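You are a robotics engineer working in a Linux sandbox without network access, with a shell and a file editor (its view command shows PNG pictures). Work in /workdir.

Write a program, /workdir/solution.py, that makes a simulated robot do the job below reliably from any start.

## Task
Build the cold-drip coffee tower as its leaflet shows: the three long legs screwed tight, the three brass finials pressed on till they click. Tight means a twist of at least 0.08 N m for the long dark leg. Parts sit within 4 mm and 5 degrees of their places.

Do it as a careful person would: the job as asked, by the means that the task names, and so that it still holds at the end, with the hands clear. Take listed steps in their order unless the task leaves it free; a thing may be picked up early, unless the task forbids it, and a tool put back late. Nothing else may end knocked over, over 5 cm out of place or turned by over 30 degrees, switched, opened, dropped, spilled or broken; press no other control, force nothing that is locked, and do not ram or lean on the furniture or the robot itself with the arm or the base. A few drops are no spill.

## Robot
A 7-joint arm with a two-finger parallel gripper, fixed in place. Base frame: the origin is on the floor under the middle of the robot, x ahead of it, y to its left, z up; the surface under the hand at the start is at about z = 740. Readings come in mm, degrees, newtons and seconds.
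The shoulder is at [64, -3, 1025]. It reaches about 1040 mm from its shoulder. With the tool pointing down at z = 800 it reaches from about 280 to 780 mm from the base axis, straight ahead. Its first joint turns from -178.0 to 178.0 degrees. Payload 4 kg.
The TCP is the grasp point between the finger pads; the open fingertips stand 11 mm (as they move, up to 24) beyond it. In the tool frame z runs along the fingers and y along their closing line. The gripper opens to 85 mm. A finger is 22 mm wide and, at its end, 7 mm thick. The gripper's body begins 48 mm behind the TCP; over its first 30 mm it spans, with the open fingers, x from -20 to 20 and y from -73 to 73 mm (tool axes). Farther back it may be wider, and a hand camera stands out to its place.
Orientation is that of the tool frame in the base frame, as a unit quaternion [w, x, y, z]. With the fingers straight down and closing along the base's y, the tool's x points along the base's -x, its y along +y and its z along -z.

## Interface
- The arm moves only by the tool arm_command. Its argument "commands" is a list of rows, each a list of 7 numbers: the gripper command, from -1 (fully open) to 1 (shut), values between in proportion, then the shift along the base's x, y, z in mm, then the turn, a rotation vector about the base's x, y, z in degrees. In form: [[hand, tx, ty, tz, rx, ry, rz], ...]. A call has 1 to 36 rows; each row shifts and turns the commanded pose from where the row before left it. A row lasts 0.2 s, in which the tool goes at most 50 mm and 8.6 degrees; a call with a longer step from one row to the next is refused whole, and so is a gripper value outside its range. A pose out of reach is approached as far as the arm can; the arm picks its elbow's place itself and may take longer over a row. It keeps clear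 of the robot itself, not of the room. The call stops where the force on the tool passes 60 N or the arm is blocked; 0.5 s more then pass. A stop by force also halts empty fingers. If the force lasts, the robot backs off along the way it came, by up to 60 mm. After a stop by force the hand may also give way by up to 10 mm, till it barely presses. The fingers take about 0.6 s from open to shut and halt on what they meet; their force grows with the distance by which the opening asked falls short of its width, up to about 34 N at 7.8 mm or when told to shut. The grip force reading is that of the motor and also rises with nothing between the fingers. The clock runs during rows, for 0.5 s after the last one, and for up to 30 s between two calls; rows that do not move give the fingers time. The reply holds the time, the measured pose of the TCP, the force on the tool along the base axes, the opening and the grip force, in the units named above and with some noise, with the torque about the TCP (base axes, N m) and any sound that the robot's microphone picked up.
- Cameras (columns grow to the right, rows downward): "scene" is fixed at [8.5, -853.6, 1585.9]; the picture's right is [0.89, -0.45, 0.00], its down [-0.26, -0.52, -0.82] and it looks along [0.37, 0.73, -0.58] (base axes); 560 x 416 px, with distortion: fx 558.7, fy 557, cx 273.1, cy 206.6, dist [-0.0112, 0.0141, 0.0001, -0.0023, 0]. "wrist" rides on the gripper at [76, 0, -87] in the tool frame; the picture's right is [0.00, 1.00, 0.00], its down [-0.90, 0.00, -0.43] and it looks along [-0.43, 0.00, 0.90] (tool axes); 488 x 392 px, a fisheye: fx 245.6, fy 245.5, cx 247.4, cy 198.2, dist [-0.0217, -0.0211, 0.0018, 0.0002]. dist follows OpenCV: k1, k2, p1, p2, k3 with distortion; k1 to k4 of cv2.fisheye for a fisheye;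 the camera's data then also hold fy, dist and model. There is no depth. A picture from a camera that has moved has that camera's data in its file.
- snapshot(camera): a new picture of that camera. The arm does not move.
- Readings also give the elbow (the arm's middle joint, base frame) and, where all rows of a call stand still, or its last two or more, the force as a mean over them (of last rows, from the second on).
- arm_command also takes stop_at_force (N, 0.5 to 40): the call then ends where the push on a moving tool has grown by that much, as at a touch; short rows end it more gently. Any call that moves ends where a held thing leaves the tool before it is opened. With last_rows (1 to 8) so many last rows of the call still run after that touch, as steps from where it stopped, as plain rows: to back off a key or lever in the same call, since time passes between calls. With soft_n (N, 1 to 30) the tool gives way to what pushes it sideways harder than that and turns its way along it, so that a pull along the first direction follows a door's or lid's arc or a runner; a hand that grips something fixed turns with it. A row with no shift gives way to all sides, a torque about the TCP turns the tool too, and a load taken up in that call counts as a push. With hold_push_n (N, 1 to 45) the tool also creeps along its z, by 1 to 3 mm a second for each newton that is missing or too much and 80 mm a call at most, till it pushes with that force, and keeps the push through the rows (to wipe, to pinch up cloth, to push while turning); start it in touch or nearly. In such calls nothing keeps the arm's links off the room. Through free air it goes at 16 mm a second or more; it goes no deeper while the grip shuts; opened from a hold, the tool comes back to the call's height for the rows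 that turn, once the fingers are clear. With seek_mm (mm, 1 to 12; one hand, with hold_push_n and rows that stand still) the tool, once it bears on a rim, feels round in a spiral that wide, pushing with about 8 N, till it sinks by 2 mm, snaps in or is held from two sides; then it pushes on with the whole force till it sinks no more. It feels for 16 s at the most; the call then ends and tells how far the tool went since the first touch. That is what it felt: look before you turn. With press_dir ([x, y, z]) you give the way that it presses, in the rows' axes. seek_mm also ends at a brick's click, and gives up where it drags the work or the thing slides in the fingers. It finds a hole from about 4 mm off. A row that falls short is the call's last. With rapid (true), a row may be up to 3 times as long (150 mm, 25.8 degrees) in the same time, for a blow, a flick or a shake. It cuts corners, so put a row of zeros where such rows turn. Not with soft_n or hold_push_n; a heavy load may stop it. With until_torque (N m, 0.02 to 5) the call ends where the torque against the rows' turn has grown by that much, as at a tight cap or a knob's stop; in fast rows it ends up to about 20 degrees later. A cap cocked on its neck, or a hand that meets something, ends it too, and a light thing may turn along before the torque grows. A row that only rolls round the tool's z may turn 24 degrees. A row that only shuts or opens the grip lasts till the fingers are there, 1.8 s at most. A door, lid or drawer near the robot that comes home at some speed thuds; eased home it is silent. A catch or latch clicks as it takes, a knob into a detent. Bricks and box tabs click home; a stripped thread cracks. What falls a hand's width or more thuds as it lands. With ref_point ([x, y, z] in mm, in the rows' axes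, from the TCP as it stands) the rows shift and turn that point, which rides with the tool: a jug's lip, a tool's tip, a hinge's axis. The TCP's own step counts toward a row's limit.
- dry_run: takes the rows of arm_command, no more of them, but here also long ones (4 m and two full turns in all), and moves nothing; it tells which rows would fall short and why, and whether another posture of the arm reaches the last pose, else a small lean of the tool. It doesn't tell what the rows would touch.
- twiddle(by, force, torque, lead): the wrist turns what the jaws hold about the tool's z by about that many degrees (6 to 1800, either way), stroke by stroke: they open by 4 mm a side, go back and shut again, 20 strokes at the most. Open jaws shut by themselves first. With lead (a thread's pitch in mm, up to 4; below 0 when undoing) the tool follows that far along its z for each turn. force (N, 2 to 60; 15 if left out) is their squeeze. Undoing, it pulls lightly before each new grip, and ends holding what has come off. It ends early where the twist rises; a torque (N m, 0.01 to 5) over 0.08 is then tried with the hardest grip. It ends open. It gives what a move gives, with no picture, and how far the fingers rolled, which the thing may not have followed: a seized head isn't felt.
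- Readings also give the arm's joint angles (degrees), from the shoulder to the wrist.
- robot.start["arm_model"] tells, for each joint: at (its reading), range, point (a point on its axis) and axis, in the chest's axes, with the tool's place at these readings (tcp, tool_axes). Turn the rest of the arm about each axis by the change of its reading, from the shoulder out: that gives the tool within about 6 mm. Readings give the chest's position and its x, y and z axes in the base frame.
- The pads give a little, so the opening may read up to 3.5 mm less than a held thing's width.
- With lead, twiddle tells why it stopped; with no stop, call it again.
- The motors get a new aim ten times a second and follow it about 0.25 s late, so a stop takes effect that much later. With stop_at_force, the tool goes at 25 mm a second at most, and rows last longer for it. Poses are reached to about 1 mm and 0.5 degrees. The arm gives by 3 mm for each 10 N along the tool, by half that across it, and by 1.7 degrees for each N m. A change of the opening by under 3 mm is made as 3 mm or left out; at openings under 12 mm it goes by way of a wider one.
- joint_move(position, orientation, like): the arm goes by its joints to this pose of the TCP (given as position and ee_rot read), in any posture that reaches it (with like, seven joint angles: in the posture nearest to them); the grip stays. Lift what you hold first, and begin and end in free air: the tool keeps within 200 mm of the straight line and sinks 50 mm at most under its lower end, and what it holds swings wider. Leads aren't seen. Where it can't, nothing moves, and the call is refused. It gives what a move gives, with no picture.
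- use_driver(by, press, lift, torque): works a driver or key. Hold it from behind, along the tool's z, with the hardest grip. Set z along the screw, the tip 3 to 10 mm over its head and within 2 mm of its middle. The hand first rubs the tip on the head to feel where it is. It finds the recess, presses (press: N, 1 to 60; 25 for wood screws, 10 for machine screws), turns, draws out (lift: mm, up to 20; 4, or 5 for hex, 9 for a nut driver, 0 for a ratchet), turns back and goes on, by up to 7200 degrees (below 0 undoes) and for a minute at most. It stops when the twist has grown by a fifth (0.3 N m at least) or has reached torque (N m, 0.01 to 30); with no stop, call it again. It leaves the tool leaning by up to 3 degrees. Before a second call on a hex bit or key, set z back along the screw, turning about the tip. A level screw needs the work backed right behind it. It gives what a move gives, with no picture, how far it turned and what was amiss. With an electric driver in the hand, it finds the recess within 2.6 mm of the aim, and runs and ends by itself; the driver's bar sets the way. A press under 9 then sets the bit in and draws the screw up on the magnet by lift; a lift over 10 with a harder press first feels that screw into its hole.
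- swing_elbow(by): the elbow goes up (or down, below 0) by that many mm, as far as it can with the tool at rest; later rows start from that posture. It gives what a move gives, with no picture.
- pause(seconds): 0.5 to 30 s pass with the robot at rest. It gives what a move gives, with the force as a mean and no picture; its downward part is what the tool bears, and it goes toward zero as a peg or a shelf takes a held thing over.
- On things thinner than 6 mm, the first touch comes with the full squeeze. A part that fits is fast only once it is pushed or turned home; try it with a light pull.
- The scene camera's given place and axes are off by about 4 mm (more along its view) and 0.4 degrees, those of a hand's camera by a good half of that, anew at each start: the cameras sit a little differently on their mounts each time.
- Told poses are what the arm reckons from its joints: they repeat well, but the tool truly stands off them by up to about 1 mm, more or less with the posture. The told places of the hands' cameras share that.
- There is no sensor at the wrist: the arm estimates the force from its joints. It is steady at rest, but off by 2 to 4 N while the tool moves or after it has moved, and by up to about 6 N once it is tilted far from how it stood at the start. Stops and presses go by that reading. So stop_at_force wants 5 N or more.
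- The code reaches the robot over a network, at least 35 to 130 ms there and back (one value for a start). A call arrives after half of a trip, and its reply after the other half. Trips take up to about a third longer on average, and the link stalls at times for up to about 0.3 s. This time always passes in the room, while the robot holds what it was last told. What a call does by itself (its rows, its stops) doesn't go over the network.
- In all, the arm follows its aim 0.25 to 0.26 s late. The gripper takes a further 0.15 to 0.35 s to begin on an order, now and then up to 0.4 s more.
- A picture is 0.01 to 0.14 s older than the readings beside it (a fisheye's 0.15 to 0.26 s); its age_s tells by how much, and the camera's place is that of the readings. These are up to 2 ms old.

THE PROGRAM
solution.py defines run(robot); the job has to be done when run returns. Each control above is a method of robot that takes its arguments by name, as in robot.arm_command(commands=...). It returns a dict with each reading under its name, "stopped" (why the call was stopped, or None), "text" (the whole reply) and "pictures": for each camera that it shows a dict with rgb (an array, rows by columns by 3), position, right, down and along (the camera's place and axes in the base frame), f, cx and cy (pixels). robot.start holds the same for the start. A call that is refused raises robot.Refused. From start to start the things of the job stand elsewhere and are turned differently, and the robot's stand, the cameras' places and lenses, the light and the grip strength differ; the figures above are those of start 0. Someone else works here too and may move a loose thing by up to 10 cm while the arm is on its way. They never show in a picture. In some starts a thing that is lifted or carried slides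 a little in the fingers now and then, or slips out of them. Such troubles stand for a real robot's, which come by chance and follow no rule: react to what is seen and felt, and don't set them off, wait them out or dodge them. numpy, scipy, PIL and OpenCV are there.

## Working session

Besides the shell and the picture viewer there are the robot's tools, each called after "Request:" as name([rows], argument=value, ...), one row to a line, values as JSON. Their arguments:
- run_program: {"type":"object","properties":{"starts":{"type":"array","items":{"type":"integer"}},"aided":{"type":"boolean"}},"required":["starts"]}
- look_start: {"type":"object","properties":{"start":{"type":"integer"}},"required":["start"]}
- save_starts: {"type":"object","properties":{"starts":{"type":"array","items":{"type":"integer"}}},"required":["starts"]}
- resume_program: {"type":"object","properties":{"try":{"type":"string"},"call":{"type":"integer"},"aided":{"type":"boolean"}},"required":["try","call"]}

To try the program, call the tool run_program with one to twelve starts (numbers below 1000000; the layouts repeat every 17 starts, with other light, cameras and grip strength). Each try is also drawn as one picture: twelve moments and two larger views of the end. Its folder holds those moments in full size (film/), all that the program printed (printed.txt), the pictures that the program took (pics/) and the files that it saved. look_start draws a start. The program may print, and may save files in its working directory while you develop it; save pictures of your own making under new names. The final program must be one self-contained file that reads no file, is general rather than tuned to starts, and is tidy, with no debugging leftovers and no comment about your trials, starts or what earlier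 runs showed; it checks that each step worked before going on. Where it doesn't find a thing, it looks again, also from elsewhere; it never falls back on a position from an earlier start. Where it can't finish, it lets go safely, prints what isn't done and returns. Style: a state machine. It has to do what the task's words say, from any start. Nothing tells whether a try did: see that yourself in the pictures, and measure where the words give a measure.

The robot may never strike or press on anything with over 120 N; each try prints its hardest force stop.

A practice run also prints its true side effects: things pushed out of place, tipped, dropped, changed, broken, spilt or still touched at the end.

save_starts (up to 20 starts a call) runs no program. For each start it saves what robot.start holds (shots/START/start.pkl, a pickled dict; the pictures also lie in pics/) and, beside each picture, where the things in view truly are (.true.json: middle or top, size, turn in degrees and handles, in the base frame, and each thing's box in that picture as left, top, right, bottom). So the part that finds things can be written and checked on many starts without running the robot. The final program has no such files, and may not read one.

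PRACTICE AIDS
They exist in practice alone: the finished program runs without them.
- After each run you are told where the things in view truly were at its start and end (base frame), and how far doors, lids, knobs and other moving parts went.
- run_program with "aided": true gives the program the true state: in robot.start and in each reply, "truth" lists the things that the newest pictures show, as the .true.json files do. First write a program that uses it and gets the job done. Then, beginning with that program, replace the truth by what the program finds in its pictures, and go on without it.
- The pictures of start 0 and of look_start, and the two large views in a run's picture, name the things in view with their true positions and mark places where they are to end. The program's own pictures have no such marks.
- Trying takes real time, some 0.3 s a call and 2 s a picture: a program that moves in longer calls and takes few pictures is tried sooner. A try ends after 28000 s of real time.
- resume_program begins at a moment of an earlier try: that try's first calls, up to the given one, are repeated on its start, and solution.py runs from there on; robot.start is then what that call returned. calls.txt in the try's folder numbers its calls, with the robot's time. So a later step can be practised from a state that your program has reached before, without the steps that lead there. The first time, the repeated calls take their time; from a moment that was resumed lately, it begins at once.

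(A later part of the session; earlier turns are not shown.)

View /workdir/tmp/a.png

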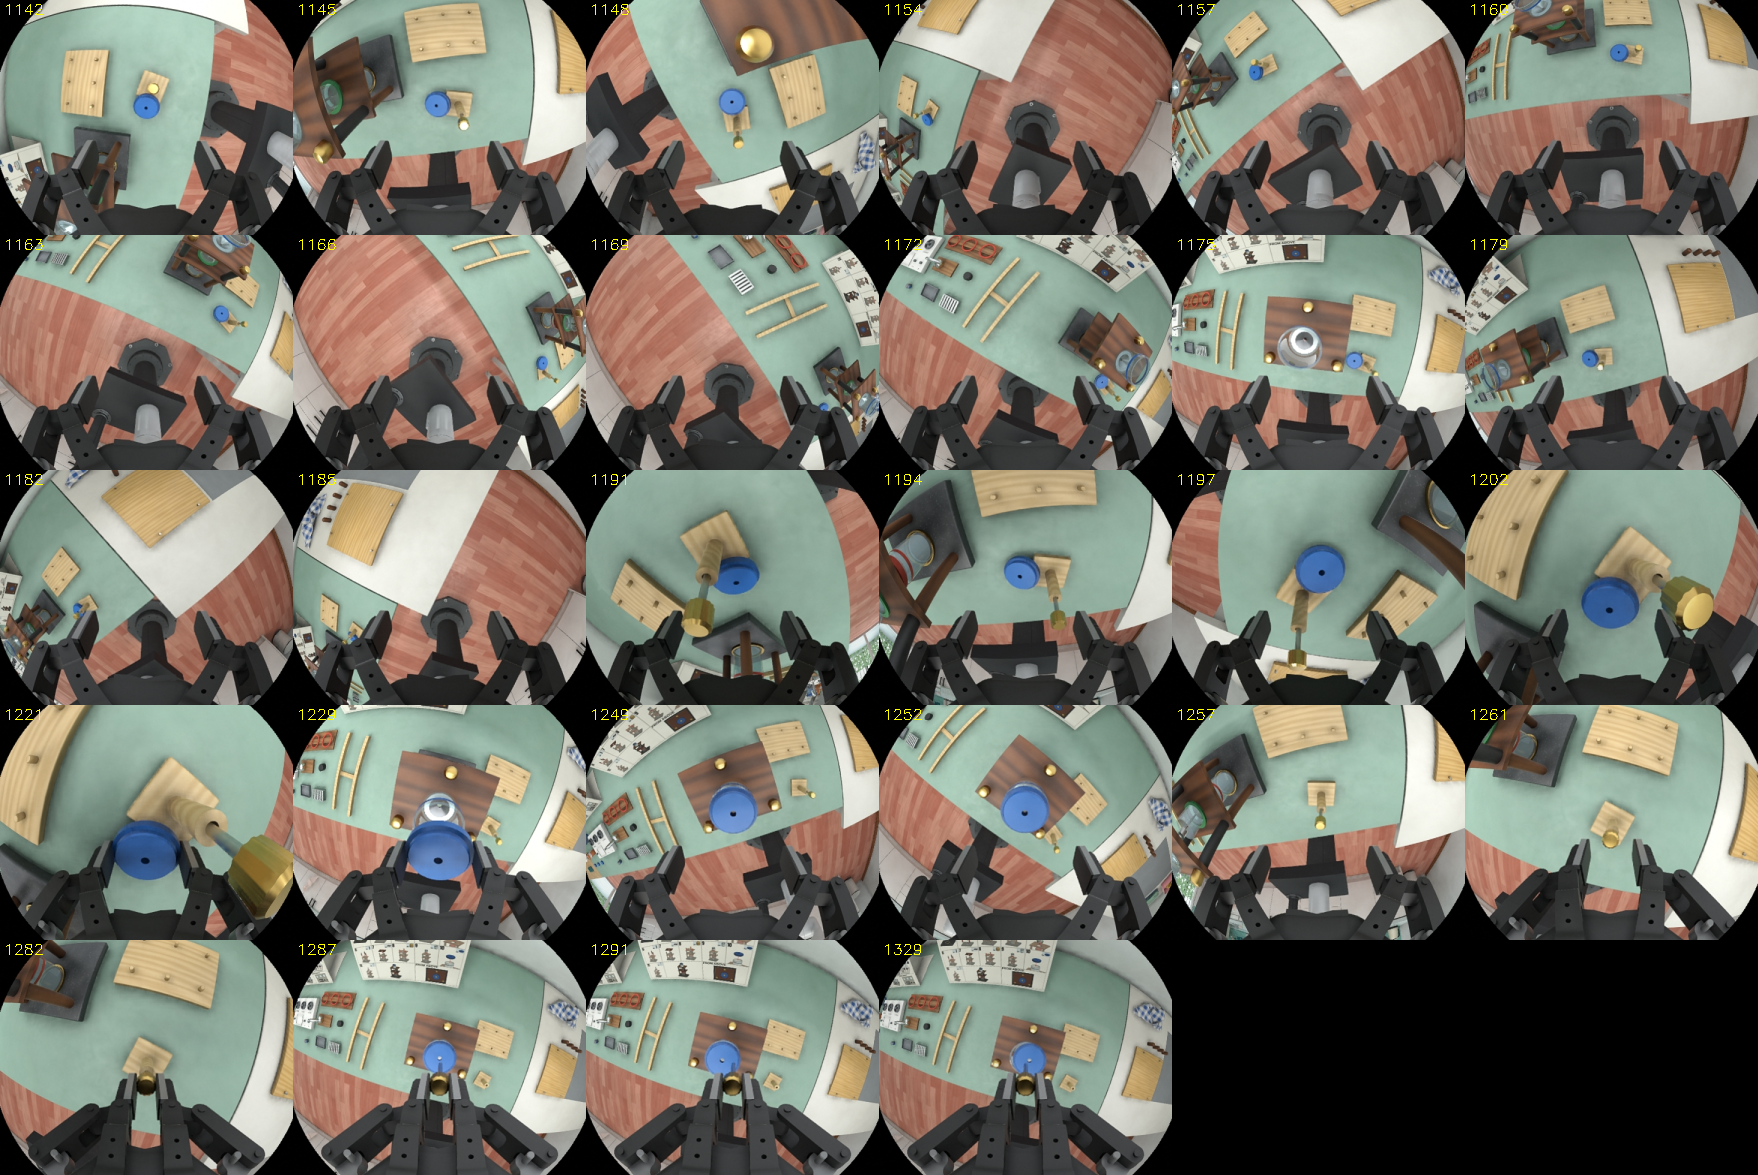

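```bash
cd /workdir/dev; cat > zoom.py <<'E'
import sys,cv2,numpy as np,glob
run=sys.argv[1]; x0,y0,x1,y1=map(int,sys.argv[2].split(',')); sc=float(sys.argv[3]); cols=int(sys.argv[4]); ims=[]
for n in sys.argv[5:]:
    im=cv2.imread(glob.glob(f'/workdir/runs/{run}/pics/{int(n):03d}_wrist.png')[0])[y0:y1,x0:x1]
    im=cv2.resize(im,None,fx=sc,fy=sc,interpolation=cv2.INTER_CUBIC); cv2.putText(im,n,(3,18),0,.7,(0,255,255),2); ims.append(im)
while len(ims)%cols: ims.append(ims[0]*0)
cv2.imwrite('/workdir/tmp/a.png',np.vstack([np.hstack(ims[i:i+cols]) for i in range(0,len(ims),cols)]))
E
ls ../runs/034_start27/pics | grep wrist.png | sed 's/_.*//' | sort -n | awk '$1>1220' | tr '\n' ' '; python zoom.py 034_start27 165,110,325,290 3 4 1221 1229 1249 1252 1282 1287 1291 1329
```

```text
1221 1229 1249 1252 1257 1261 1282 1287 1291 1329 1333 1354 1357 1360 1366 1369 1372 1375 1378 1381 1384 1387 1391 1394 1397 1403 1406 1409 1414 1428 1436 1441 1485 1490 1519 1522 1564 1569 1598 1604 1636 1640 1673 1679 1717 1722 1758 1762 1803 1806 1832 1836 
```

View /workdir/tmp/a.png

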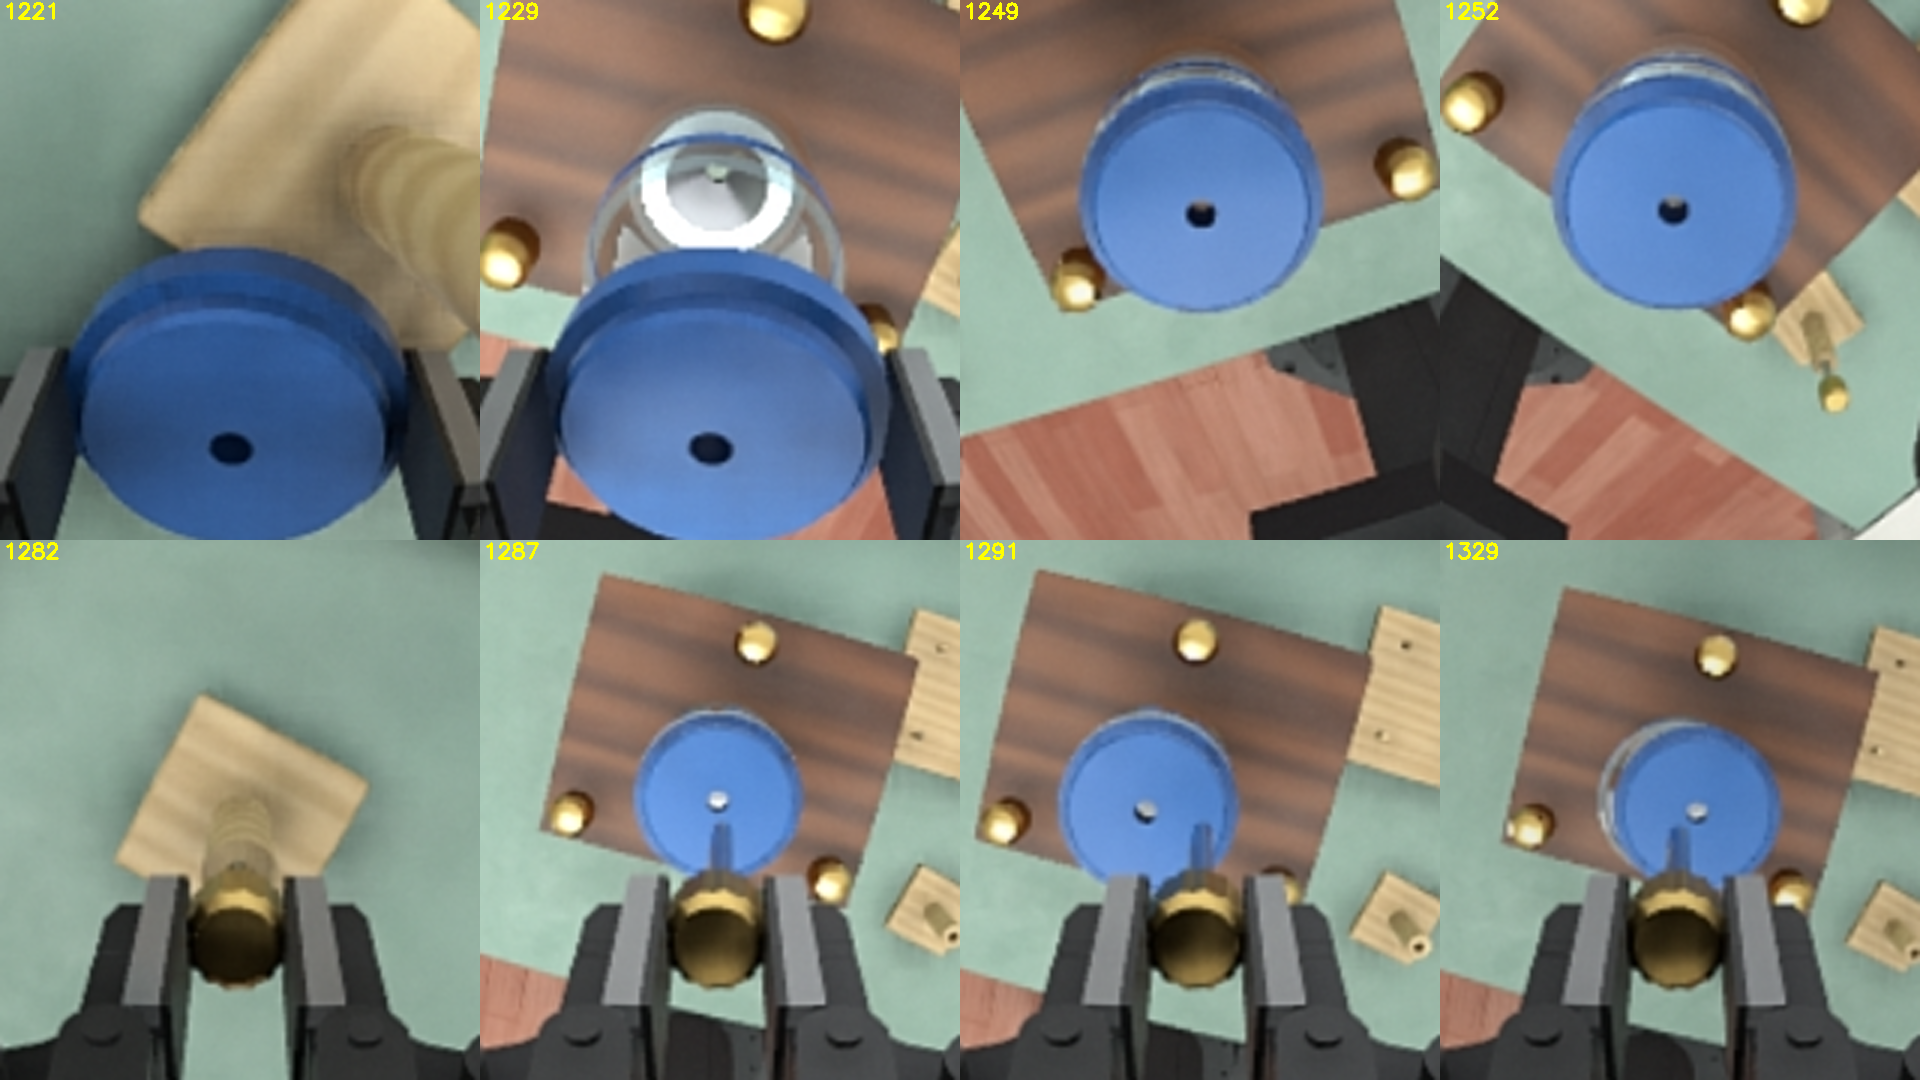

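```bash
cd /workdir; cat src/b_shapes.py
```

```text
# ---------------------------------------------------------------- shapes of the things

@dataclass
class Solid:
    """An upright block with rounded corners; with no half-sides it is a cylinder. One can see through its `hole`."""
    low: float
    high: float
    radius: float = 0.0
    half: tuple = (0.0, 0.0)
    centre: tuple = (0.0, 0.0)
    hole: float = 0.0

    def beside(self, points):
        """How far points lie outside of the block's footprint."""
        x, y = (np.abs(points[..., k] - self.centre[k]) - self.half[k] for k in (0, 1))
        return np.sqrt(np.maximum(x, 0) ** 2 + np.maximum(y, 0) ** 2) + np.minimum(np.maximum(x, y), 0) - self.radius

    def hides(self, points, depth=0.0):
        """Which points lie inside the block by more than that depth."""
        return ((points[..., 2] > self.low + depth) & (points[..., 2] < self.high - depth) & (self.beside(points) < -depth)
                & (np.hypot(points[..., 0], points[..., 1]) >= self.hole + depth * (self.hole > 0)))

    def corners(self):
        return np.array([(*(np.multiply((i, j), self.half) + self.centre), z)
                         for i, j, z in product((1, -1), (1, -1), (self.low, self.high))])

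    def skin(self, step=10.0):
        """Points on the block's walls and on its two ends."""
        if self.radius:
            outline = self.radius * heading(np.linspace(0, 360, max(8, int(6.3 * self.radius / step)), False))[:, :2]
        else:
            corners = np.array([(1, 1), (-1, 1), (-1, -1), (1, -1), (1, 1)]) * self.half
            outline = np.vstack([np.linspace(a, b, int(np.linalg.norm(b - a) / step) + 1, False)
                                 for a, b in zip(corners, corners[1:])])
        levels = np.linspace(self.low, self.high, int((self.high - self.low) / step) + 2)
        rings = [(1.0, z) for z in levels] + [(k, z) for k in (0.66, 0.33) for z in (self.low, self.high)]
        return np.vstack([np.c_[outline * k + self.centre, np.full(len(outline), z)] for k, z in rings])


def block(x0, x1, y0, y1, low, high, hole=0.0):
    return Solid(low, high, half=((x1 - x0) / 2, (y1 - y0) / 2), centre=((x0 + x1) / 2, (y0 + y1) / 2), hole=hole)


def tube(low, high, radius, wall=2.5):
    return Solid(low, high, radius, hole=radius - wall)


def skin_of(solids, step=9.0):
    return np.vstack([solid.skin(step) for solid in solids])


# The outlines below give, for an eye at some place, points on an edge with the edge's direction and outward side.

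@dataclass
class Hull:
    """The silhouette of the convex hull of some points, as far as it lies under the height `below`."""
    colour: str
    points: np.ndarray
    count: int
    below: float = np.inf

    def edge(self, eye):
        rays = self.points - eye
        sight = unit(rays.mean(0))
        across = unit(np.cross(sight, (0.6, 0.8, 0.01)))
        flat = rays @ np.array([across, np.cross(sight, across)]).T / np.maximum(rays @ sight, 5)[:, None]
        order = cv2.convexHull((1000 * flat).astype(np.float32), returnPoints=False)[:, 0]
        order = np.r_[order, order[0]]
        run = np.r_[0, np.cumsum(np.linalg.norm(np.diff(flat[order], axis=0), axis=1))]
        side, share = np.divmod(np.interp((np.arange(self.count) + 0.5) / self.count * run[-1], run, range(len(run))), 1)
        first, last = self.points[order[side.astype(int)]], self.points[order[side.astype(int) + 1]]
        points, along = first + share[:, None] * (last - first), unit(last - first)
        out = unit(np.cross(along, points - eye))
        out *= np.sign(((points - self.points.mean(0)) * out).sum(1))[:, None]
        keep = points[:, 2] < self.below
        return points[keep], along[keep], out[keep]


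def lathe(*profile, centre=(0.0, 0.0), step=7.5):
    """Points on circles, each given as (radius, height)."""
    return np.vstack([radius * heading(np.arange(0, 360, step)) + (*centre, z) for radius, z in profile])


@dataclass
class Bore:
    """The outline of a round hole; a blind one shows only from below."""
    colour: str
    radius: float
    low: float
    high: float
    centre: tuple = (0.0, 0.0)
    blind: bool = False

    def edge(self, eye):
        out = heading(np.linspace(0, 360, int(np.clip(2 * self.radius, 12, 56)), False))
        points = self.radius * out + (*self.centre, 0.0)
        points[:, 2] = np.where(((eye - points) * out).sum(1) < 0, self.low, self.high)
        if self.blind and unit(eye)[2] > -0.25:
            points = out = np.zeros((0, 3))
        return points, np.cross(UP, out), -out


@dataclass
class Band:
    """A thin coloured line round a glass."""
    colour: str
    radius: float
    height: float

    def edge(self, eye):
        out = heading(np.linspace(0, 360, 60, False))
        return self.radius * out + self.height * UP, np.cross(UP, out), out


def ring(inner, outer, centres=((0.0, 0.0),)):
    def region(xy):
        distances = [np.linalg.norm(xy - centre, axis=-1) for centre in centres]
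        return np.any([(d >= inner) & (d <= outer) for d in distances], axis=0)
    return region


def rim_of(solid, inner, outer):
    def region(xy):
        distance = solid.beside(xy)
        return (distance >= inner) & (distance <= outer)
    return region


@dataclass(eq=False)
class Kind:
    """How a kind of thing is built, from the middle of its underside, and how it is told from others.

    Each clue is (colour, height, region, share): so large a share of the region has that colour.
    """
    name: str
    solids: list
    outlines: list
    clues: list
    rests_at: float = TABLE
    turns: int = 0

    @property
    def height(self):
        return max(solid.high for solid in self.solids)

    @property
    def reach(self):
        return max(solid.radius + max(np.abs(solid.centre) + solid.half) for solid in self.solids)

    def resting(self, tilt, yaw=0.0, level=0.0):
        """Its pose when it lies at that tilt on a level plane, with its middle over the origin."""
        x, z = tipped(tilt)((0, 0, self.height / 2))[0], tipped(tilt)(skin_of(self.solids))[:, 2].min()
        return standing(0, 0, level, yaw) @ tipped(tilt).moved((-x, 0, -z))


STUDS = ((58.0, 0.0), (-35.0, -60.0), (-35.0, 60.0))
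BASE_SLAB = block(-62.4, 85.5, -85.0, 85.0, 8.0, 21.2)
PLATE_SLAB = block(-49.8, 73.0, -74.9, 74.9, 0.0, 8.2, hole=24.0)
RACK_SLAB = block(-58.0, 58.0, -82.0, 82.0, 0.0, 14.0)
STAND_SLAB = block(-30.0, 30.0, -30.0, 30.0, 0.0, 12.0)
BEHIND_LEAFLET = block(110.0, 380.0, -270.0, 270.0, 0.0, 1.0)

BASE = Kind(
    "base", [BASE_SLAB, tube(23, 31, 34)] + [Solid(23, 34, 2.5, centre=stud) for stud in STUDS],
    [Hull("grey", BASE_SLAB.corners(), 100), Hull("brass", lathe((33.8, 23), (33.8, 30.6)), 56), Bore("brass", 31, 23, 30.6)]
    + [Hull("brass", lathe((2.5, 23), (2.5, 34.2), centre=stud), 16) for stud in STUDS],
    [("brass", 27, ring(30, 34), 0.7), ("grey", 23, ring(40, 54), 0.8), ("grey", 23, rim_of(BASE_SLAB, -14, -4), 0.95),
     ("table", 16, rim_of(BASE_SLAB, 6, 16), 0.9)], turns=360)
RACK = Kind(
    "rack", [RACK_SLAB] + [Solid(14, 26, 3, centre=peg) for peg in product((-35, 35), (-55, 0, 55))],
    [Hull("wood", RACK_SLAB.corners(), 80)],
    [("wood", 14, rim_of(RACK_SLAB, -14, -3), 0.9), ("wood", 14, rim_of(RACK_SLAB, -60, -14), 0.6),
     ("table", 10, rim_of(RACK_SLAB, 6, 16), 0.85)], turns=180)
STAND = Kind(
    "stand", [STAND_SLAB, Solid(12, 72, 8)], [Hull("wood", STAND_SLAB.corners(), 60)],
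    [("wood", 12, rim_of(STAND_SLAB, -14, -3), 0.9), ("table", 8, rim_of(STAND_SLAB, 6, 14), 0.85),
     ("wood", 55, ring(0, 5), 0.7)], turns=90)
REST = Kind("shelf rest", [block(-148, 148, y - 5, y + 5, 0, 18) for y in (-42, 42)] + [block(-7, 7, -37, 37, 0, 12)], [], [])
LEAFLET = Kind(
    "leaflet", [block(32 * k - 4, 32 * k + 32, -215, 215, 0, 66 * (k + 1)) for k in range(4)] + [BEHIND_LEAFLET], [],
    [("not table", 0, rim_of(block(6, 30, -200, 200, 0, 0), -99, 0), 0.98),
     ("white", 0, rim_of(block(2, 14, -200, 200, 0, 0), -99, 0), 0.7),
     ("table", 0, rim_of(block(-30, -6, -200, 200, 0, 0), -99, 0), 0.9),
     ("table", 0, ring(0, 10, ((6, -228), (6, 228))), 0.8)], turns=360)
PLATE = Kind(
    "walnut plate", [PLATE_SLAB],
    [Hull("walnut", PLATE_SLAB.corners(), 100), Bore("walnut", 24.1, 0, 8.2)]
    + [Bore("walnut", 4.5, 8, 8, stud) for stud in STUDS],
    [("walnut", 8, rim_of(PLATE_SLAB, -14, -3), 0.98), ("not walnut", 5, ring(0, 19), 0.95),
     ("walnut", 8, ring(29, 44), 0.95), ("not walnut", 5, rim_of(PLATE_SLAB, 5, 15), 0.95)], 758.0, 360)
LEG = Kind(
    "long leg", [Solid(0, 115, 9), Solid(115, 141, 4)],
    [Hull("dark", lathe((8.85, 0), (8.85, 115)), 56, 114.9), Hull("brass", lathe((3.85, 119), (3.85, 137.7), (2.2, 141)), 20)],
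    [("walnut", 108, ring(0, 5), 0.7), ("dark", 70, ring(0, 5), 0.8), ("dark", 30, ring(0, 5), 0.8),
     ("brass", 132, ring(0, 2.5), 0.5), ("not walnut", 90, ring(16, 22), 0.6)], 754.0)
POST = Kind(
    "short post", [Solid(0, 85, 9), Solid(85, 104, 4)],
    [Hull("black", lathe((8.8, 0), (8.8, 85)), 50, 84.9), Hull("brass", lathe((3.85, 87), (3.85, 100), (2.2, 104)), 18)],
    [("black", 72, ring(0, 5), 0.7), ("black", 45, ring(0, 5), 0.7), ("black", 20, ring(0, 5), 0.7),
     ("brass", 98, ring(0, 2.5), 0.4), ("not black", 60, ring(16, 22), 0.6)], 754.0)
BEAKER = Kind(
    "red banded beaker", [tube(0, 75, 29)], [Band("red line", 29.0, 62.9)],
    [("red line", 63, ring(27.5, 30.5), 0.45), ("not red line", 63, ring(0, 22), 0.9),
     ("not red", 63, ring(20, 36), 0.8), ("table", 20, ring(40, 54), 0.6)])
TANK = Kind(
    "blue banded tank", [tube(0, 12, 23.5), tube(12, 80, 30)], [Band("blue line", 30.0, 67.0)],
    [("blue line", 67, ring(28.5, 31.5), 0.45), ("not table", 10, ring(0, 20), 0.6),
     ("not blue", 12, ring(0, 26), 0.8), ("table", 20, ring(40, 54), 0.6)])
CYLINDER = Kind(
    "green flanged cylinder", [tube(0, 58, 23.3), tube(20, 24, 29, 6)], [Hull("green", lathe((29, 20.1), (29, 24.1)), 60)],
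    [("green", 22, ring(24, 28.5), 0.6), ("not green", 22, ring(34, 40), 0.9), ("not green", 22, ring(0, 16), 0.8)])
RED_LID = Kind(
    "red funnel lid", [Solid(0, 6, 26), Solid(6, 15, 29)],
    [Hull("red", lathe((26.2, 0), (29.1, 11), (29.1, 15)), 60), Bore("red", 5.9, 0, 0)],
    [("red", 13, ring(12, 26), 0.95), ("not red", 11, ring(35, 42), 0.9), ("table", 11, ring(37, 44), 0.3)])
BLUE_LID = Kind(
    "blue lid", [Solid(0, 6, 26), Solid(6, 15, 30)],
    [Hull("blue", lathe((26, 0), (30, 12), (30, 14.5)), 60), Bore("blue", 3.4, 13, 13)],
    [("blue", 15, ring(9, 27), 0.95), ("not blue", 11, ring(36, 43), 0.9), ("table", 11, ring(38, 45), 0.3)])
FILTER = Kind(
    "filter disc", [Solid(0, 6, 19), Solid(6, 56, 1.5), Solid(56, 70, 6.5)],
    [Hull("white", lathe((19.3, 5), (19.3, 5.5)), 44), Hull("not table", lathe((6.5, 56), (6.5, 70)), 24)],
    [("white", 5, ring(5, 16), 0.85), ("not white", 5, ring(23, 29), 0.9), ("table", 5, ring(24, 30), 0.6)])
FINIAL = Kind(
    "brass finial", [Solid(0, 20, 9.5)], [Hull("shiny brass", lathe((9.15, 0), (9.15, 12.5), (7.8, 17.5), (5.8, 20)), 36)],
    [("brass", 10, ring(0, 7), 0.85), ("not brass", 10, ring(16, 22), 0.9), ("table", 10, ring(17, 24), 0.6)])
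VALVE = Kind(
    "valve pin", [Solid(0, 88, 2.5), Solid(88, 105, 9)],
    [Hull("brass", lathe((9, 88), (9, 103), (7, 105)), 36), Hull("not table", lathe((2.5, 4), (2.5, 80)), 30, 79.9)],
    [("gold", 97, ring(0, 6), 0.7), ("not gold", 97, ring(15, 21), 0.8), ("wood", 0, ring(14, 26), 0.8)], 752.0)


def spine(low, high, aside=0.0):
    """Points along a thing's axis, or that far to both sides of it."""
    return np.array([(0, y, z) for z in np.linspace(low, high, int((high - low) / 14) + 3) for y in {aside, -aside}])


def hoop(radius, height):
    return lathe((radius, height), step=24)


HOLDERS = {LEG: RACK, POST: RACK, VALVE: STAND, PLATE: REST}

# The flat things that a part can fall onto, with the height of their tops.
BOARDS = {BASE: 23.0, RACK: 14.0, STAND: 12.0, REST: 18.0, PLATE: 8.2, BLUE_LID: 15.0}

# The tilts at which a part that has fallen comes to rest.
TILTS = {LEG: (90, 180), POST: (90, 180), BEAKER: (90, 180), TANK: (90, 180), CYLINDER: (99, 71, 180), FILTER: (102,),
         FINIAL: (90, 180), VALVE: (86, 180), RED_LID: (180,), BLUE_LID: (180,), PLATE: ()}
PROPPED = (15, 30, 55, 75, 90, 105, 125, 160)

# Colours that show whichever way up a part is, as (colour, points, share of the points that have it).
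PAINT = {
    LEG: [("walnut", spine(6, 110), 0.7), ("dark", spine(6, 110), 0.85), ("gold", spine(121, 137), 0.5),
          ("not walnut", spine(6, 110, 18), 0.7)],
    POST: [("black", spine(5, 80), 0.75), ("gold", spine(90, 100), 0.4), ("not black", spine(5, 80, 18), 0.7)],
    BEAKER: [("red line", hoop(29, 63), 0.45), ("glass", spine(6, 50, 12), 0.7), ("not red", spine(6, 70, 12), 0.8)],
    TANK: [("blue line", hoop(30, 67), 0.45), ("glass", spine(16, 55, 12), 0.7), ("not blue", spine(6, 55, 12), 0.8)],
    CYLINDER: [("green", hoop(26.5, 22), 0.55), ("not green", hoop(38, 22), 0.8), ("glass", spine(34, 54, 10), 0.6)],
    FILTER: [("white", hoop(11, 4), 0.8), ("not white", hoop(28, 4), 0.7), ("not table", spine(59, 67), 0.8),
             ("wire", spine(14, 52), 0.5)],
    FINIAL: [("gold", spine(4, 15, 4), 0.8), ("not gold", spine(-4, 24, 18), 0.85)],
    VALVE: [("gold", spine(91, 102, 4), 0.8), ("not gold", spine(84, 108, 18), 0.8), ("wire", spine(4, 78), 0.5),
            ("not gold", spine(20, 70, 10), 0.8)],
    RED_LID: [("red", hoop(19, 8), 0.95), ("not red", hoop(39, 8), 0.9)],
    BLUE_LID: [("blue", hoop(19, 8), 0.95), ("not blue", hoop(40, 8), 0.9)],
    PLATE: [("walnut", hoop(36, 8), 0.95), ("not walnut", hoop(14, 4), 0.9),
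            ("walnut", block(-43, 66, -68, 68, 8, 8).skin(30)[:18], 0.95),
            ("not walnut", block(-59, 82, -84, 84, 4, 4).skin(30)[:22], 0.85)],
}

# Outlines that help to tell one end of a fallen part from the other.
ENDS = {
    BEAKER: [Hull("glass", lathe((28.7, 0), (28.7, 75)), 60)], TANK: [Hull("glass", lathe((23, 0), (30, 12), (30, 80)), 60)],
    CYLINDER: [Hull("glass", lathe((23, 0), (23, 58)), 50)],
    FILTER: [Hull("wire", lathe((1.5, 10), (1.5, 54)), 24), Hull("white", lathe((19.2, 0), (19.2, 0.5)), 44)],
    FINIAL: [Bore("shiny brass", 4.2, 0, 0, blind=True)],
}

# Outlines that show when a part is in its seat, where these are not its usual ones.
SEATED = {FILTER: [Hull("white", lathe((6.3, 69.9), (6.3, 70)), 30)]}

# The colours and the outlines of glasses that stand upside down, when their bands hardly show.
UPTURNED = {
    BEAKER: ([("glass", hoop(23, 0), 0.85), ("glass", hoop(10, 0), 0.85), ("not glass", hoop(38, 0), 0.75)],
             [Hull("glass", lathe((28.2, 0), (28.2, 3)), 60), *BEAKER.outlines]),
    TANK: ([("steel", hoop(16, 0), 0.95), ("not steel", hoop(32, 0), 0.7), ("glass", hoop(28, 14), 0.4)],
           [Hull("steel", lathe((21.5, 0), (21.5, 0.3)), 60)]),
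}


def attitudes(kind, tilt, level, step):
    """The poses of a part that rests at that tilt, with its mark over the origin."""
    pose = kind.resting(tilt, 0.0, level)
    pose = pose.moved(Thing(kind, pose).mark * (-1, -1, 0))
    return [standing(0, 0, 0, yaw) @ pose for yaw in (np.arange(0, 360, step) if kind.turns or tilt % 180 else (0,))]


@dataclass(eq=False)
class Thing:
    """A thing of some kind in some pose; `shown_by` holds outlines that stand in for its usual ones."""
    kind: Kind
    pose: Pose
    shown_by: list = None

    @property
    def upturned(self):
        return self.kind in UPTURNED and self.pose.tilt > 170

    @property
    def paint(self):
        return UPTURNED[self.kind][0] if self.upturned else PAINT[self.kind]

    @property
    def outlines(self):
        return UPTURNED[self.kind][1] if self.upturned else self.shown_by or self.kind.outlines

    @property
    def middle(self):
        return self.pose((0, 0, self.kind.height / 2))

    @property
    def mark(self):
        """Where a part's most telling colour is."""
        return self.pose(PAINT[self.kind][0][1].mean(0))

    @property
    def skin(self):
        return self.pose(skin_of(self.kind.solids))

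    @property
    def upright(self):
        return self.pose.tilt < 45

    def apart_from(self, things):
        return all(np.linalg.norm(thing.middle - self.middle) > 15 for thing in things)

    def straighten(self):
        """Drops a slight tilt, and rolls a round thing about its axis till its y is level."""
        if self.pose.tilt < min(5, 150 / self.kind.reach):
            self.pose = standing(*self.middle - self.kind.height / 2 * UP, self.pose.yaw)
        elif not self.kind.turns:
            self.pose = standing(*self.pose.p, bearing(self.pose.R[:, 2])) @ tipped(self.pose.tilt)

    def obstacles(self):
        """Upright solids that take in the thing, each with its frame."""
        if self.pose.tilt < 6:
            return [(standing(*self.pose.p, self.pose.yaw), solid) for solid in self.kind.solids]
        frame = standing(*self.pose.p, bearing(self.pose.R[:, 2]))
        skins = [(frame.inverse() @ self.pose)(solid.skin()) for solid in self.kind.solids]
        return [(frame, block(*np.c_[points.min(0), points.max(0)].ravel())) for points in skins]

    def beside(self, places):
        """How far places lie outside of the thing's footprint."""
        points = np.insert(places[..., :2], 2, TABLE, axis=-1)
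        return np.min([solid.beside(frame.inverse()(points)) for frame, solid in self.obstacles()], axis=0)


def fingertips(opening):
    """How far the fingertips stand beyond the TCP."""
    return np.sqrt(57.15 ** 2 - (opening / 2 - 5.44) ** 2) - 32.9


def hand_solids(opening):
    """The gripper and its camera in the tool's frame."""
    pad, tip = opening / 2, fingertips(opening)
    solids = [Solid(-360, -255, 65), Solid(-255, -100, 47), Solid(-100, -72, 38), block(-30, 30, -42, 42, -100, -70),
              block(30, 92, -16, 16, -125, -80), block(30, 82, -48, 48, -172, -130), block(-56, -30, -25, 25, -125, -78)]
    for side in (1, -1):
        for depth, inner, outer, low, high in ((11, pad, pad + 8, tip - 30, tip), (13, pad, pad + 19, tip - 42, tip - 30),
                                               (20, pad + 2, pad + 31, tip - 60, tip - 40),
                                               (20, 10, max(pad + 31, 52), -95, tip - 60)):
            solids.append(block(-depth, depth, *sorted((side * inner, side * outer)), low, high))
    return solids
```

```bash
cd /workdir; cat src/c_sight.py
```

```text
# ---------------------------------------------------------------- seeing

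def ramp(x, nothing, full):
    return np.clip((x - nothing) / (full - nothing), 0, 1)


def ridge(x):
    return cv2.morphologyEx(x, cv2.MORPH_TOPHAT, cv2.getStructuringElement(cv2.MORPH_ELLIPSE, (13, 13)))


# How much a pixel has of each colour, from log(red / green), log(blue / green) and log(brightness),
# all taken against the green of the table.
COLOURS = {
    "table": lambda r, b, v: ramp(np.hypot(r, b), 0.08, 0.045),
    "red": lambda r, b, v: ramp(r, 0.52, 0.7),
    "blue": lambda r, b, v: ramp(b, 0.2, 0.34) * ramp(r, 0.12, 0.0),
    "green": lambda r, b, v: ramp(-r - b, 0.06, 0.17) * ramp(b, 0.0, -0.03),
    "white": lambda r, b, v: ramp(r, 0.06, 0.11) * ramp(r, 0.29, 0.23) * ramp(b, -0.07, -0.02) * ramp(v, -0.08, 0.1),
    "brass": lambda r, b, v: ramp(b, -0.03, -0.1) * ramp(r, 0.04, 0.1) * ramp(r, 0.42, 0.33),
    "shiny brass": lambda r, b, v: ramp(b, -0.03, -0.1) * ramp(r, 0.42, 0.33),
    "gold": lambda r, b, v: ramp(b, -0.03, -0.1) * ramp(r + 0.4 * b, 0.195, 0.16),
    "wood": lambda r, b, v: ramp(b, -0.07, -0.13) * ramp(r, 0.16, 0.23) * ramp(r, 0.42, 0.35) * ramp(v, -0.9, -0.6),
    "walnut": lambda r, b, v: ramp(r, 0.29, 0.36) * ramp(r, 0.8, 0.68) * ramp(v, 0.05, -0.15),
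    "grey": lambda r, b, v: ramp(r, 0.05, 0.1) * ramp(r, 0.33, 0.27) * ramp(b, -0.08, -0.01) * ramp(v, 0.25, 0.05),
    "steel": lambda r, b, v: ramp(r, 0.08, 0.12) * ramp(r, 0.33, 0.27) * ramp(b, -0.07, -0.02),
    "dark": lambda r, b, v: ramp(v, -0.05, -0.3) * ramp(r, 0.12, 0.22),
    "black": lambda r, b, v: ramp(v, -0.55, -0.8) * ramp(r, 0.38, 0.3),
    "glass": lambda r, b, v: ramp(b, 0.04, 0.065) * ramp(r, 0.135, 0.09),
    "wire": lambda r, b, v: ramp(np.maximum(ridge(v), ridge(-v)), 0.08, 0.2),
    "red line": lambda r, b, v: ramp(ridge(r), 0.04, 0.13) * ramp(b, -0.09, -0.03),
    "blue line": lambda r, b, v: ramp(ridge(b - r / 2), 0.05, 0.14) * ramp(b, 0.0, 0.06),
}


def sample(image, pixels, interpolation=cv2.INTER_LINEAR):
    pixels = np.asarray(pixels, np.float32)
    return cv2.remap(image, pixels[..., 0], pixels[..., 1], interpolation)


def opponents(rgb):
    return np.stack([rgb[..., 0] - rgb[..., 1], rgb[..., 2] - rgb[..., 1], rgb.mean(-1)], -1)


class View:
    """One picture of the wrist camera."""

    def __init__(self, picture, table_colour):
        self.picture = picture
        left, _, right = np.linalg.svd(np.array([picture["right"], picture["down"], picture["along"]], float).T)
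        self.told = Pose(picture["position"], left @ right)
        self.camera = self.told
        rgb = picture["rgb"].astype(np.float32)
        soft = cv2.GaussianBlur(rgb, (0, 0), 0.7)
        red, green, blue = soft.transpose(2, 0, 1)
        table = (green > 1.06 * red) & (green > blue) & (green > 50)
        self.table_colour = np.median(soft[table], 0) if table.sum() > 4000 else table_colour
        self.hue = opponents(np.log((soft + 4) / (self.table_colour + 4))).astype(np.float16)
        rows, columns = np.indices(green.shape)
        self.open = np.zeros(green.shape, np.float32)
        self.open[3:-3, 3:-3] = (np.hypot(columns - picture["cx"], rows - picture["cy"]) < 0.96 * picture["f"])[3:-3, 3:-3]
        self.colours = {}

    def mount(self, error):
        """Allows for the camera sitting off its told place by a shift and a turn."""
        self.camera = self.told @ Pose(error[:3], turn(error[3:]))

    def project(self, points, camera=None):
        x, y, z = np.moveaxis((camera or self.camera).inverse()(points), -1, 0)
        radius = np.hypot(x, y) + 1e-9
        angle = np.minimum(np.arctan2(radius, z), 1.5)
        k, square = self.picture["dist"], angle * angle
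        scale = angle * (1 + square * (k[0] + square * (k[1] + square * (k[2] + square * k[3])))) / radius
        return np.stack([self.picture["f"] * x * scale + self.picture["cx"],
                         self.picture["fy"] * y * scale + self.picture["cy"]], -1)

    def hide(self, pose, solids):
        """Marks what these solids cover as unseen."""
        for solid in solids:
            points = pose(solid.skin(6.0))
            points = points[self.camera.inverse()(points)[:, 2] > 25]
            if len(points) > 2:
                hull = cv2.convexHull(np.round(self.project(points)).astype(np.int32))
                cv2.fillConvexPoly(self.open, hull, 0)
                cv2.polylines(self.open, [hull], True, 0, 5)

    def without(self, things):
        """The view with what these things cover marked as unseen."""
        view = copy(self)
        view.open = self.open.copy()
        for thing in things:
            view.hide(thing.pose, thing.kind.solids)
        return view

    def colour(self, name, pixels):
        """How much of that colour there is at the pixels, from 0 to 1."""
        if name.startswith("not "):
            return 1 - self.colour(name[4:], pixels)
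        if name not in self.colours:
            self.colours[name] = np.uint8(255 * COLOURS[name](*self.hue.astype(np.float32).transpose(2, 0, 1)))
        return sample(self.colours[name], pixels) / np.float32(255)

    def shows(self, points):
        return sample(self.open, self.project([points]))[0] > 0.99


class Chart:
    """The colours that several views show on level planes over a square patch of the table."""

    def __init__(self, views, centre, reach, cell=2.0):
        self.views, self.cell, self.layers = views, cell, {}
        count = 4 * int(np.ceil(reach / cell / 2))
        self.xy = self.grid(count) + np.asarray(centre)[:2]

    def grid(self, count):
        steps = (np.arange(count) - (count - 1) / 2) * self.cell
        return np.stack(np.meshgrid(steps, steps, indexing="ij"), -1)

    def layer(self, colour, z):
        """The mean of a colour over the views, and where any view shows that plane."""
        if (colour, z) not in self.layers:
            coarse = cv2.resize(self.xy, None, fx=0.25, fy=0.25)
            points = np.dstack([coarse, np.full(coarse.shape[:2], z)])
            total = weights = 0
            for view in self.views:
                nearness = (400 / np.linalg.norm(points - view.camera.p, axis=-1)) ** 4
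                lookup = cv2.resize(np.dstack([view.project(points), nearness]).astype(np.float32), None, fx=4, fy=4)
                weight = sample(view.open, lookup[..., :2]) * lookup[..., 2]
                total = total + weight * view.colour(colour, lookup[..., :2])
                weights = weights + weight
            seen = (weights > 0.03).astype(np.float32)
            self.layers[colour, z] = np.array([seen * total / (weights + 1e-6), seen])
        return self.layers[colour, z]

    def likeness(self, kind, z, yaw):
        """For each cell, how well a thing of that kind standing there would explain the colours; 1 is very well."""
        likeness = 1.0
        for colour, height, region, share in kind.clues:
            kernel = region(self.grid(2 * int((kind.reach + 36) / self.cell) + 1) @ turn(UP * yaw)[:2, :2])
            margin = min(np.argmax(edge) for edge in (kernel.any(0), kernel.any(1), kernel.any(0)[::-1], kernel.any(1)[::-1]))
            kernel = kernel[margin:len(kernel) - margin, margin:len(kernel) - margin].astype(np.float32)
            likeness = likeness * agreement(*(cv2.filter2D(plane, -1, kernel / kernel.sum(), borderType=cv2.BORDER_CONSTANT)
                                              for plane in self.layer(colour, z + height)), share)
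        return likeness

    def paint_likeness(self, kind, pose):
        """The same for a part in any pose, shifted from the origin to each cell."""
        likeness = 1.0
        for colour, points, share in Thing(kind, pose).paint:
            cells = np.round(pose(points) / self.cell).astype(int)
            total = sum(np.roll(self.layer(colour, k * self.cell), (-i, -j), (1, 2)) for i, j, k in cells)
            likeness = likeness * agreement(*total / len(cells), share)
        return likeness

    def peaks(self, poses, scores, count, apart, allowed):
        """The likeliest places, as (likeness, pose), from a map of scores for each pose."""
        best, which = np.zeros(self.xy.shape[:2]), np.zeros(self.xy.shape[:2], int)
        for k, score in enumerate(scores):
            which[score > best] = k
            best = np.maximum(best, score)
        best, found = best * allowed, []
        for _ in range(count):
            cell = np.unravel_index(best.argmax(), best.shape)
            found.append((float(best[cell]), poses[which[cell]].moved((*self.xy[cell], 0))))
            best = best * (np.linalg.norm(self.xy - self.xy[cell], axis=-1) > apart)
        return found

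    def find(self, kind, count=1, z=None, yaws=None, allowed=True):
        z = kind.rests_at if z is None else z
        yaws = np.arange(0.0, max(kind.turns, 1), 6.0) if yaws is None else yaws
        return self.peaks([standing(0, 0, z, yaw) for yaw in yaws], (self.likeness(kind, z, yaw) for yaw in yaws),
                          count, kind.reach + 8, allowed)

    def find_fallen(self, kind, poses, count=1, allowed=True, earlier=None):
        """The same for parts in any of the poses; what looked like one in the `earlier` chart does not count."""
        def news(pose):
            old = cv2.dilate(earlier.paint_likeness(kind, pose), np.ones((3, 3))) if earlier else 0
            return self.paint_likeness(kind, pose) - old
        return self.peaks(poses, map(news, poses), count, 30, allowed)


def agreement(amount, seen, share):
    """About 1 where the amount of a colour reaches the share that it should have of what is seen."""
    met = np.maximum(amount, 0) / np.maximum(seen, 0.5) / share
    return np.minimum(met, 0.8 + 0.2 * met)


def blocked(points, eye, things):
    """Which of the points are hidden from the eye by the things."""
    steps = np.r_[2:60:2.5, 60:240:5]
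    rays = points[:, None] + unit(eye - points)[:, None] * steps[:, None]
    low, high = rays.min((0, 1)) - 120, rays.max((0, 1)) + 120
    hidden = np.zeros(len(points), bool)
    for thing in things:
        if (thing.pose.p > low).all() and (thing.pose.p < high).all():
            local = thing.pose.inverse()(rays)
            for solid in thing.kind.solids:
                hidden |= solid.hides(local).any(1)
    return hidden


def find_edges(view, pixels, normals, colour, search):
    """How far along each normal the edge of that colour lies, in pixels, and whether there is one."""
    steps = np.arange(-search - 5, search + 5.1, 0.5)
    line = pixels[:, None] + steps[:, None] * normals[:, None]
    along = normals[:, None, ::-1] * (1, -1)
    level = np.mean([sample(view.picture["rgb"], line + k * along, cv2.INTER_CUBIC) for k in (-1, 0, 1)], 0) / view.table_colour
    contrast = opponents(np.log(level + 0.05) if colour == "shiny brass" else level) * (1, 1, 0.35)
    member = np.mean([view.colour(colour, line + k * along) for k in (-1, 0, 1)], 0)
    if colour.endswith("line"):
        tint = contrast[..., 0] if colour == "red line" else contrast[..., 1] - contrast[..., 0] / 2
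        strength = np.maximum(gaussian_filter1d(tint, 3) - gaussian_filter1d(tint, 8), 0)
        belief = member
    else:
        strength = np.linalg.norm(gaussian_filter1d(contrast, 1.6, axis=1, order=1), axis=2)
        belief = np.maximum(np.roll(member, 4, 1) - np.roll(member, -4, 1), 0)
    peak = (strength >= np.roll(strength, 1, 1)) & (strength > np.roll(strength, -1, 1)) & (np.abs(steps) <= search)
    best = (peak * (belief + 0.15) * np.sqrt(strength) * (1 - 0.3 * (steps / (search + 5)) ** 2)).argmax(1)
    best, row = np.clip(best, 1, len(steps) - 2), np.arange(len(pixels))
    before, at, after = (strength[row, best + k] for k in (-1, 0, 1))
    offsets = steps[best] + 0.25 * (before - after) / np.minimum(before - 2 * at + after, -1e-9)
    found = peak[row, best] & (at > np.where(belief[row, best] > 0.25, 0.004, 0.015))
    return np.where(found, offsets, 0.0), found


@dataclass
class Match:
    """What fitting outlines to pictures gave: the things' shift, the camera's, and the points looked for and met."""
    change: Pose
    mount: np.ndarray
    shown: int
    met: int
    closeness: float

    def reaches(self, share=0.5):
        return self.met >= max(10, share * self.shown)


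def match(views, things, others, pivot, spread, searches=(8, 5, 3, 2), mount_spread=(0,) * 6):
    """Shifts and turns a group of things about `pivot` till their outlines lie on the edges in the views.

    `spread` tells how far the group may be off, along and about the pivot's axes.
    """
    spread = np.r_[spread, mount_spread, 0.3]
    free, x = np.flatnonzero(spread), np.zeros(13)

    def change(state):
        return pivot @ Pose(state[:3], turn(state[3:6])) @ pivot.inverse()

    def pixels_of(view, points, state):
        return view.project(change(state)(points), view.camera @ Pose(state[6:9], turn(state[9:12])))

    for search in searches:
        slopes, offsets, shown = [np.zeros((0, len(free)))], [[]], 0
        for view in views:
            eye = change(x).inverse()(view.camera.p)
            for thing in things:
                for outline in thing.outlines:
                    points, along, out = outline.edge(thing.pose.inverse()(eye))
                    if not len(points):
                        continue
                    points, along, out = thing.pose(points), along @ thing.pose.R.T, out @ thing.pose.R.T
                    pixels = pixels_of(view, points, x)
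                    normals = unit(pixels_of(view, points + 0.1 * along, x) - pixels)[:, ::-1] * (1, -1)
                    normals *= np.sign(((pixels_of(view, points + 0.1 * out, x) - pixels) * normals).sum(1))[:, None]
                    visible = sample(view.open, pixels[None])[0] > 0.99
                    if visible.any():
                        visible &= ~blocked(points + out, eye, [t for t in (*things, *others) if t is not thing])
                    offset, found = find_edges(view, pixels, normals, outline.colour, search)
                    slope = [((pixels_of(view, points, x + 0.01 * step) - pixels) * normals).sum(1) / 0.01
                             for step in np.eye(13)[free[:-1]]]
                    swells = np.full(len(points), float(not isinstance(outline, Band)))
                    slopes.append(np.array([*slope, swells]).T[visible & found])
                    offsets.append((offset - swells * x[12])[visible & found])
                    shown += int(visible.sum())
        slopes, offsets, step = np.vstack(slopes), np.concatenate(offsets), np.zeros(len(free))
        for scale in np.linspace(search / 2, max(0.5, search / 6), 6):
            weighted = slopes.T / (1 + ((offsets - slopes @ step) / scale) ** 2)
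            step = np.linalg.solve(weighted @ slopes + np.diag(spread[free] ** -2.0),
                                   weighted @ offsets - x[free] / spread[free] ** 2)
        x[free] += step
    misses = np.abs(offsets - slopes @ step)
    return Match(change(x), x[6:12], shown, int((misses < 1.0).sum()), float(np.exp(-misses ** 2 / 0.8).sum()))


def find_swing(view, pin, pivot):
    """The turn about the pivot that takes the valve pin's tip to where the view shows its shaft to end.

    A shaft that does not show is taken to have just gone behind the pin's head.
    """
    eye, swings = pivot.inverse()(view.camera.p), np.arange(-30, 30, 0.25)
    edge_on = np.degrees(np.arctan2(eye[0], eye[2]))
    sways = np.outer(np.arange(-3, 3.1, 0.25), swings - edge_on) / max(-edge_on, 20)
    turns = np.dstack(np.broadcast_arrays(sways, swings, 0))
    tips = pivot(turn(turns.reshape(-1, 3) + (0, 0.7, 0)) @ pivot.inverse()(pin.pose.p)).reshape(turns.shape)
    left, middle, right = (sample(np.float32(view.hue), view.project(tips + k * pivot.R[:, 1])) for k in (-5, 0, 5))
    contrast = np.sqrt(((middle - left) * (middle - right)).sum(-1).clip(0)) * sample(view.open, view.project(tips))
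    head = Thing(replace(VALVE, solids=VALVE.solids[1:]), pin.pose)
    first = np.argmax(view.without([head]).shows(tips[len(tips) // 2]) & (swings > edge_on))
    runs = np.cumsum(ramp(contrast[:, first:], 0.05, 0.3) - 0.4, 1).max(0)
    if runs.max() < 1.5 or swings[first] > 3:
        return np.array([0, min(swings[first] - 1, 0), 0])
    end = first + runs.argmax()
    return turns[contrast[:, max(end - 12, first):end].mean(1).argmax(), end]
```

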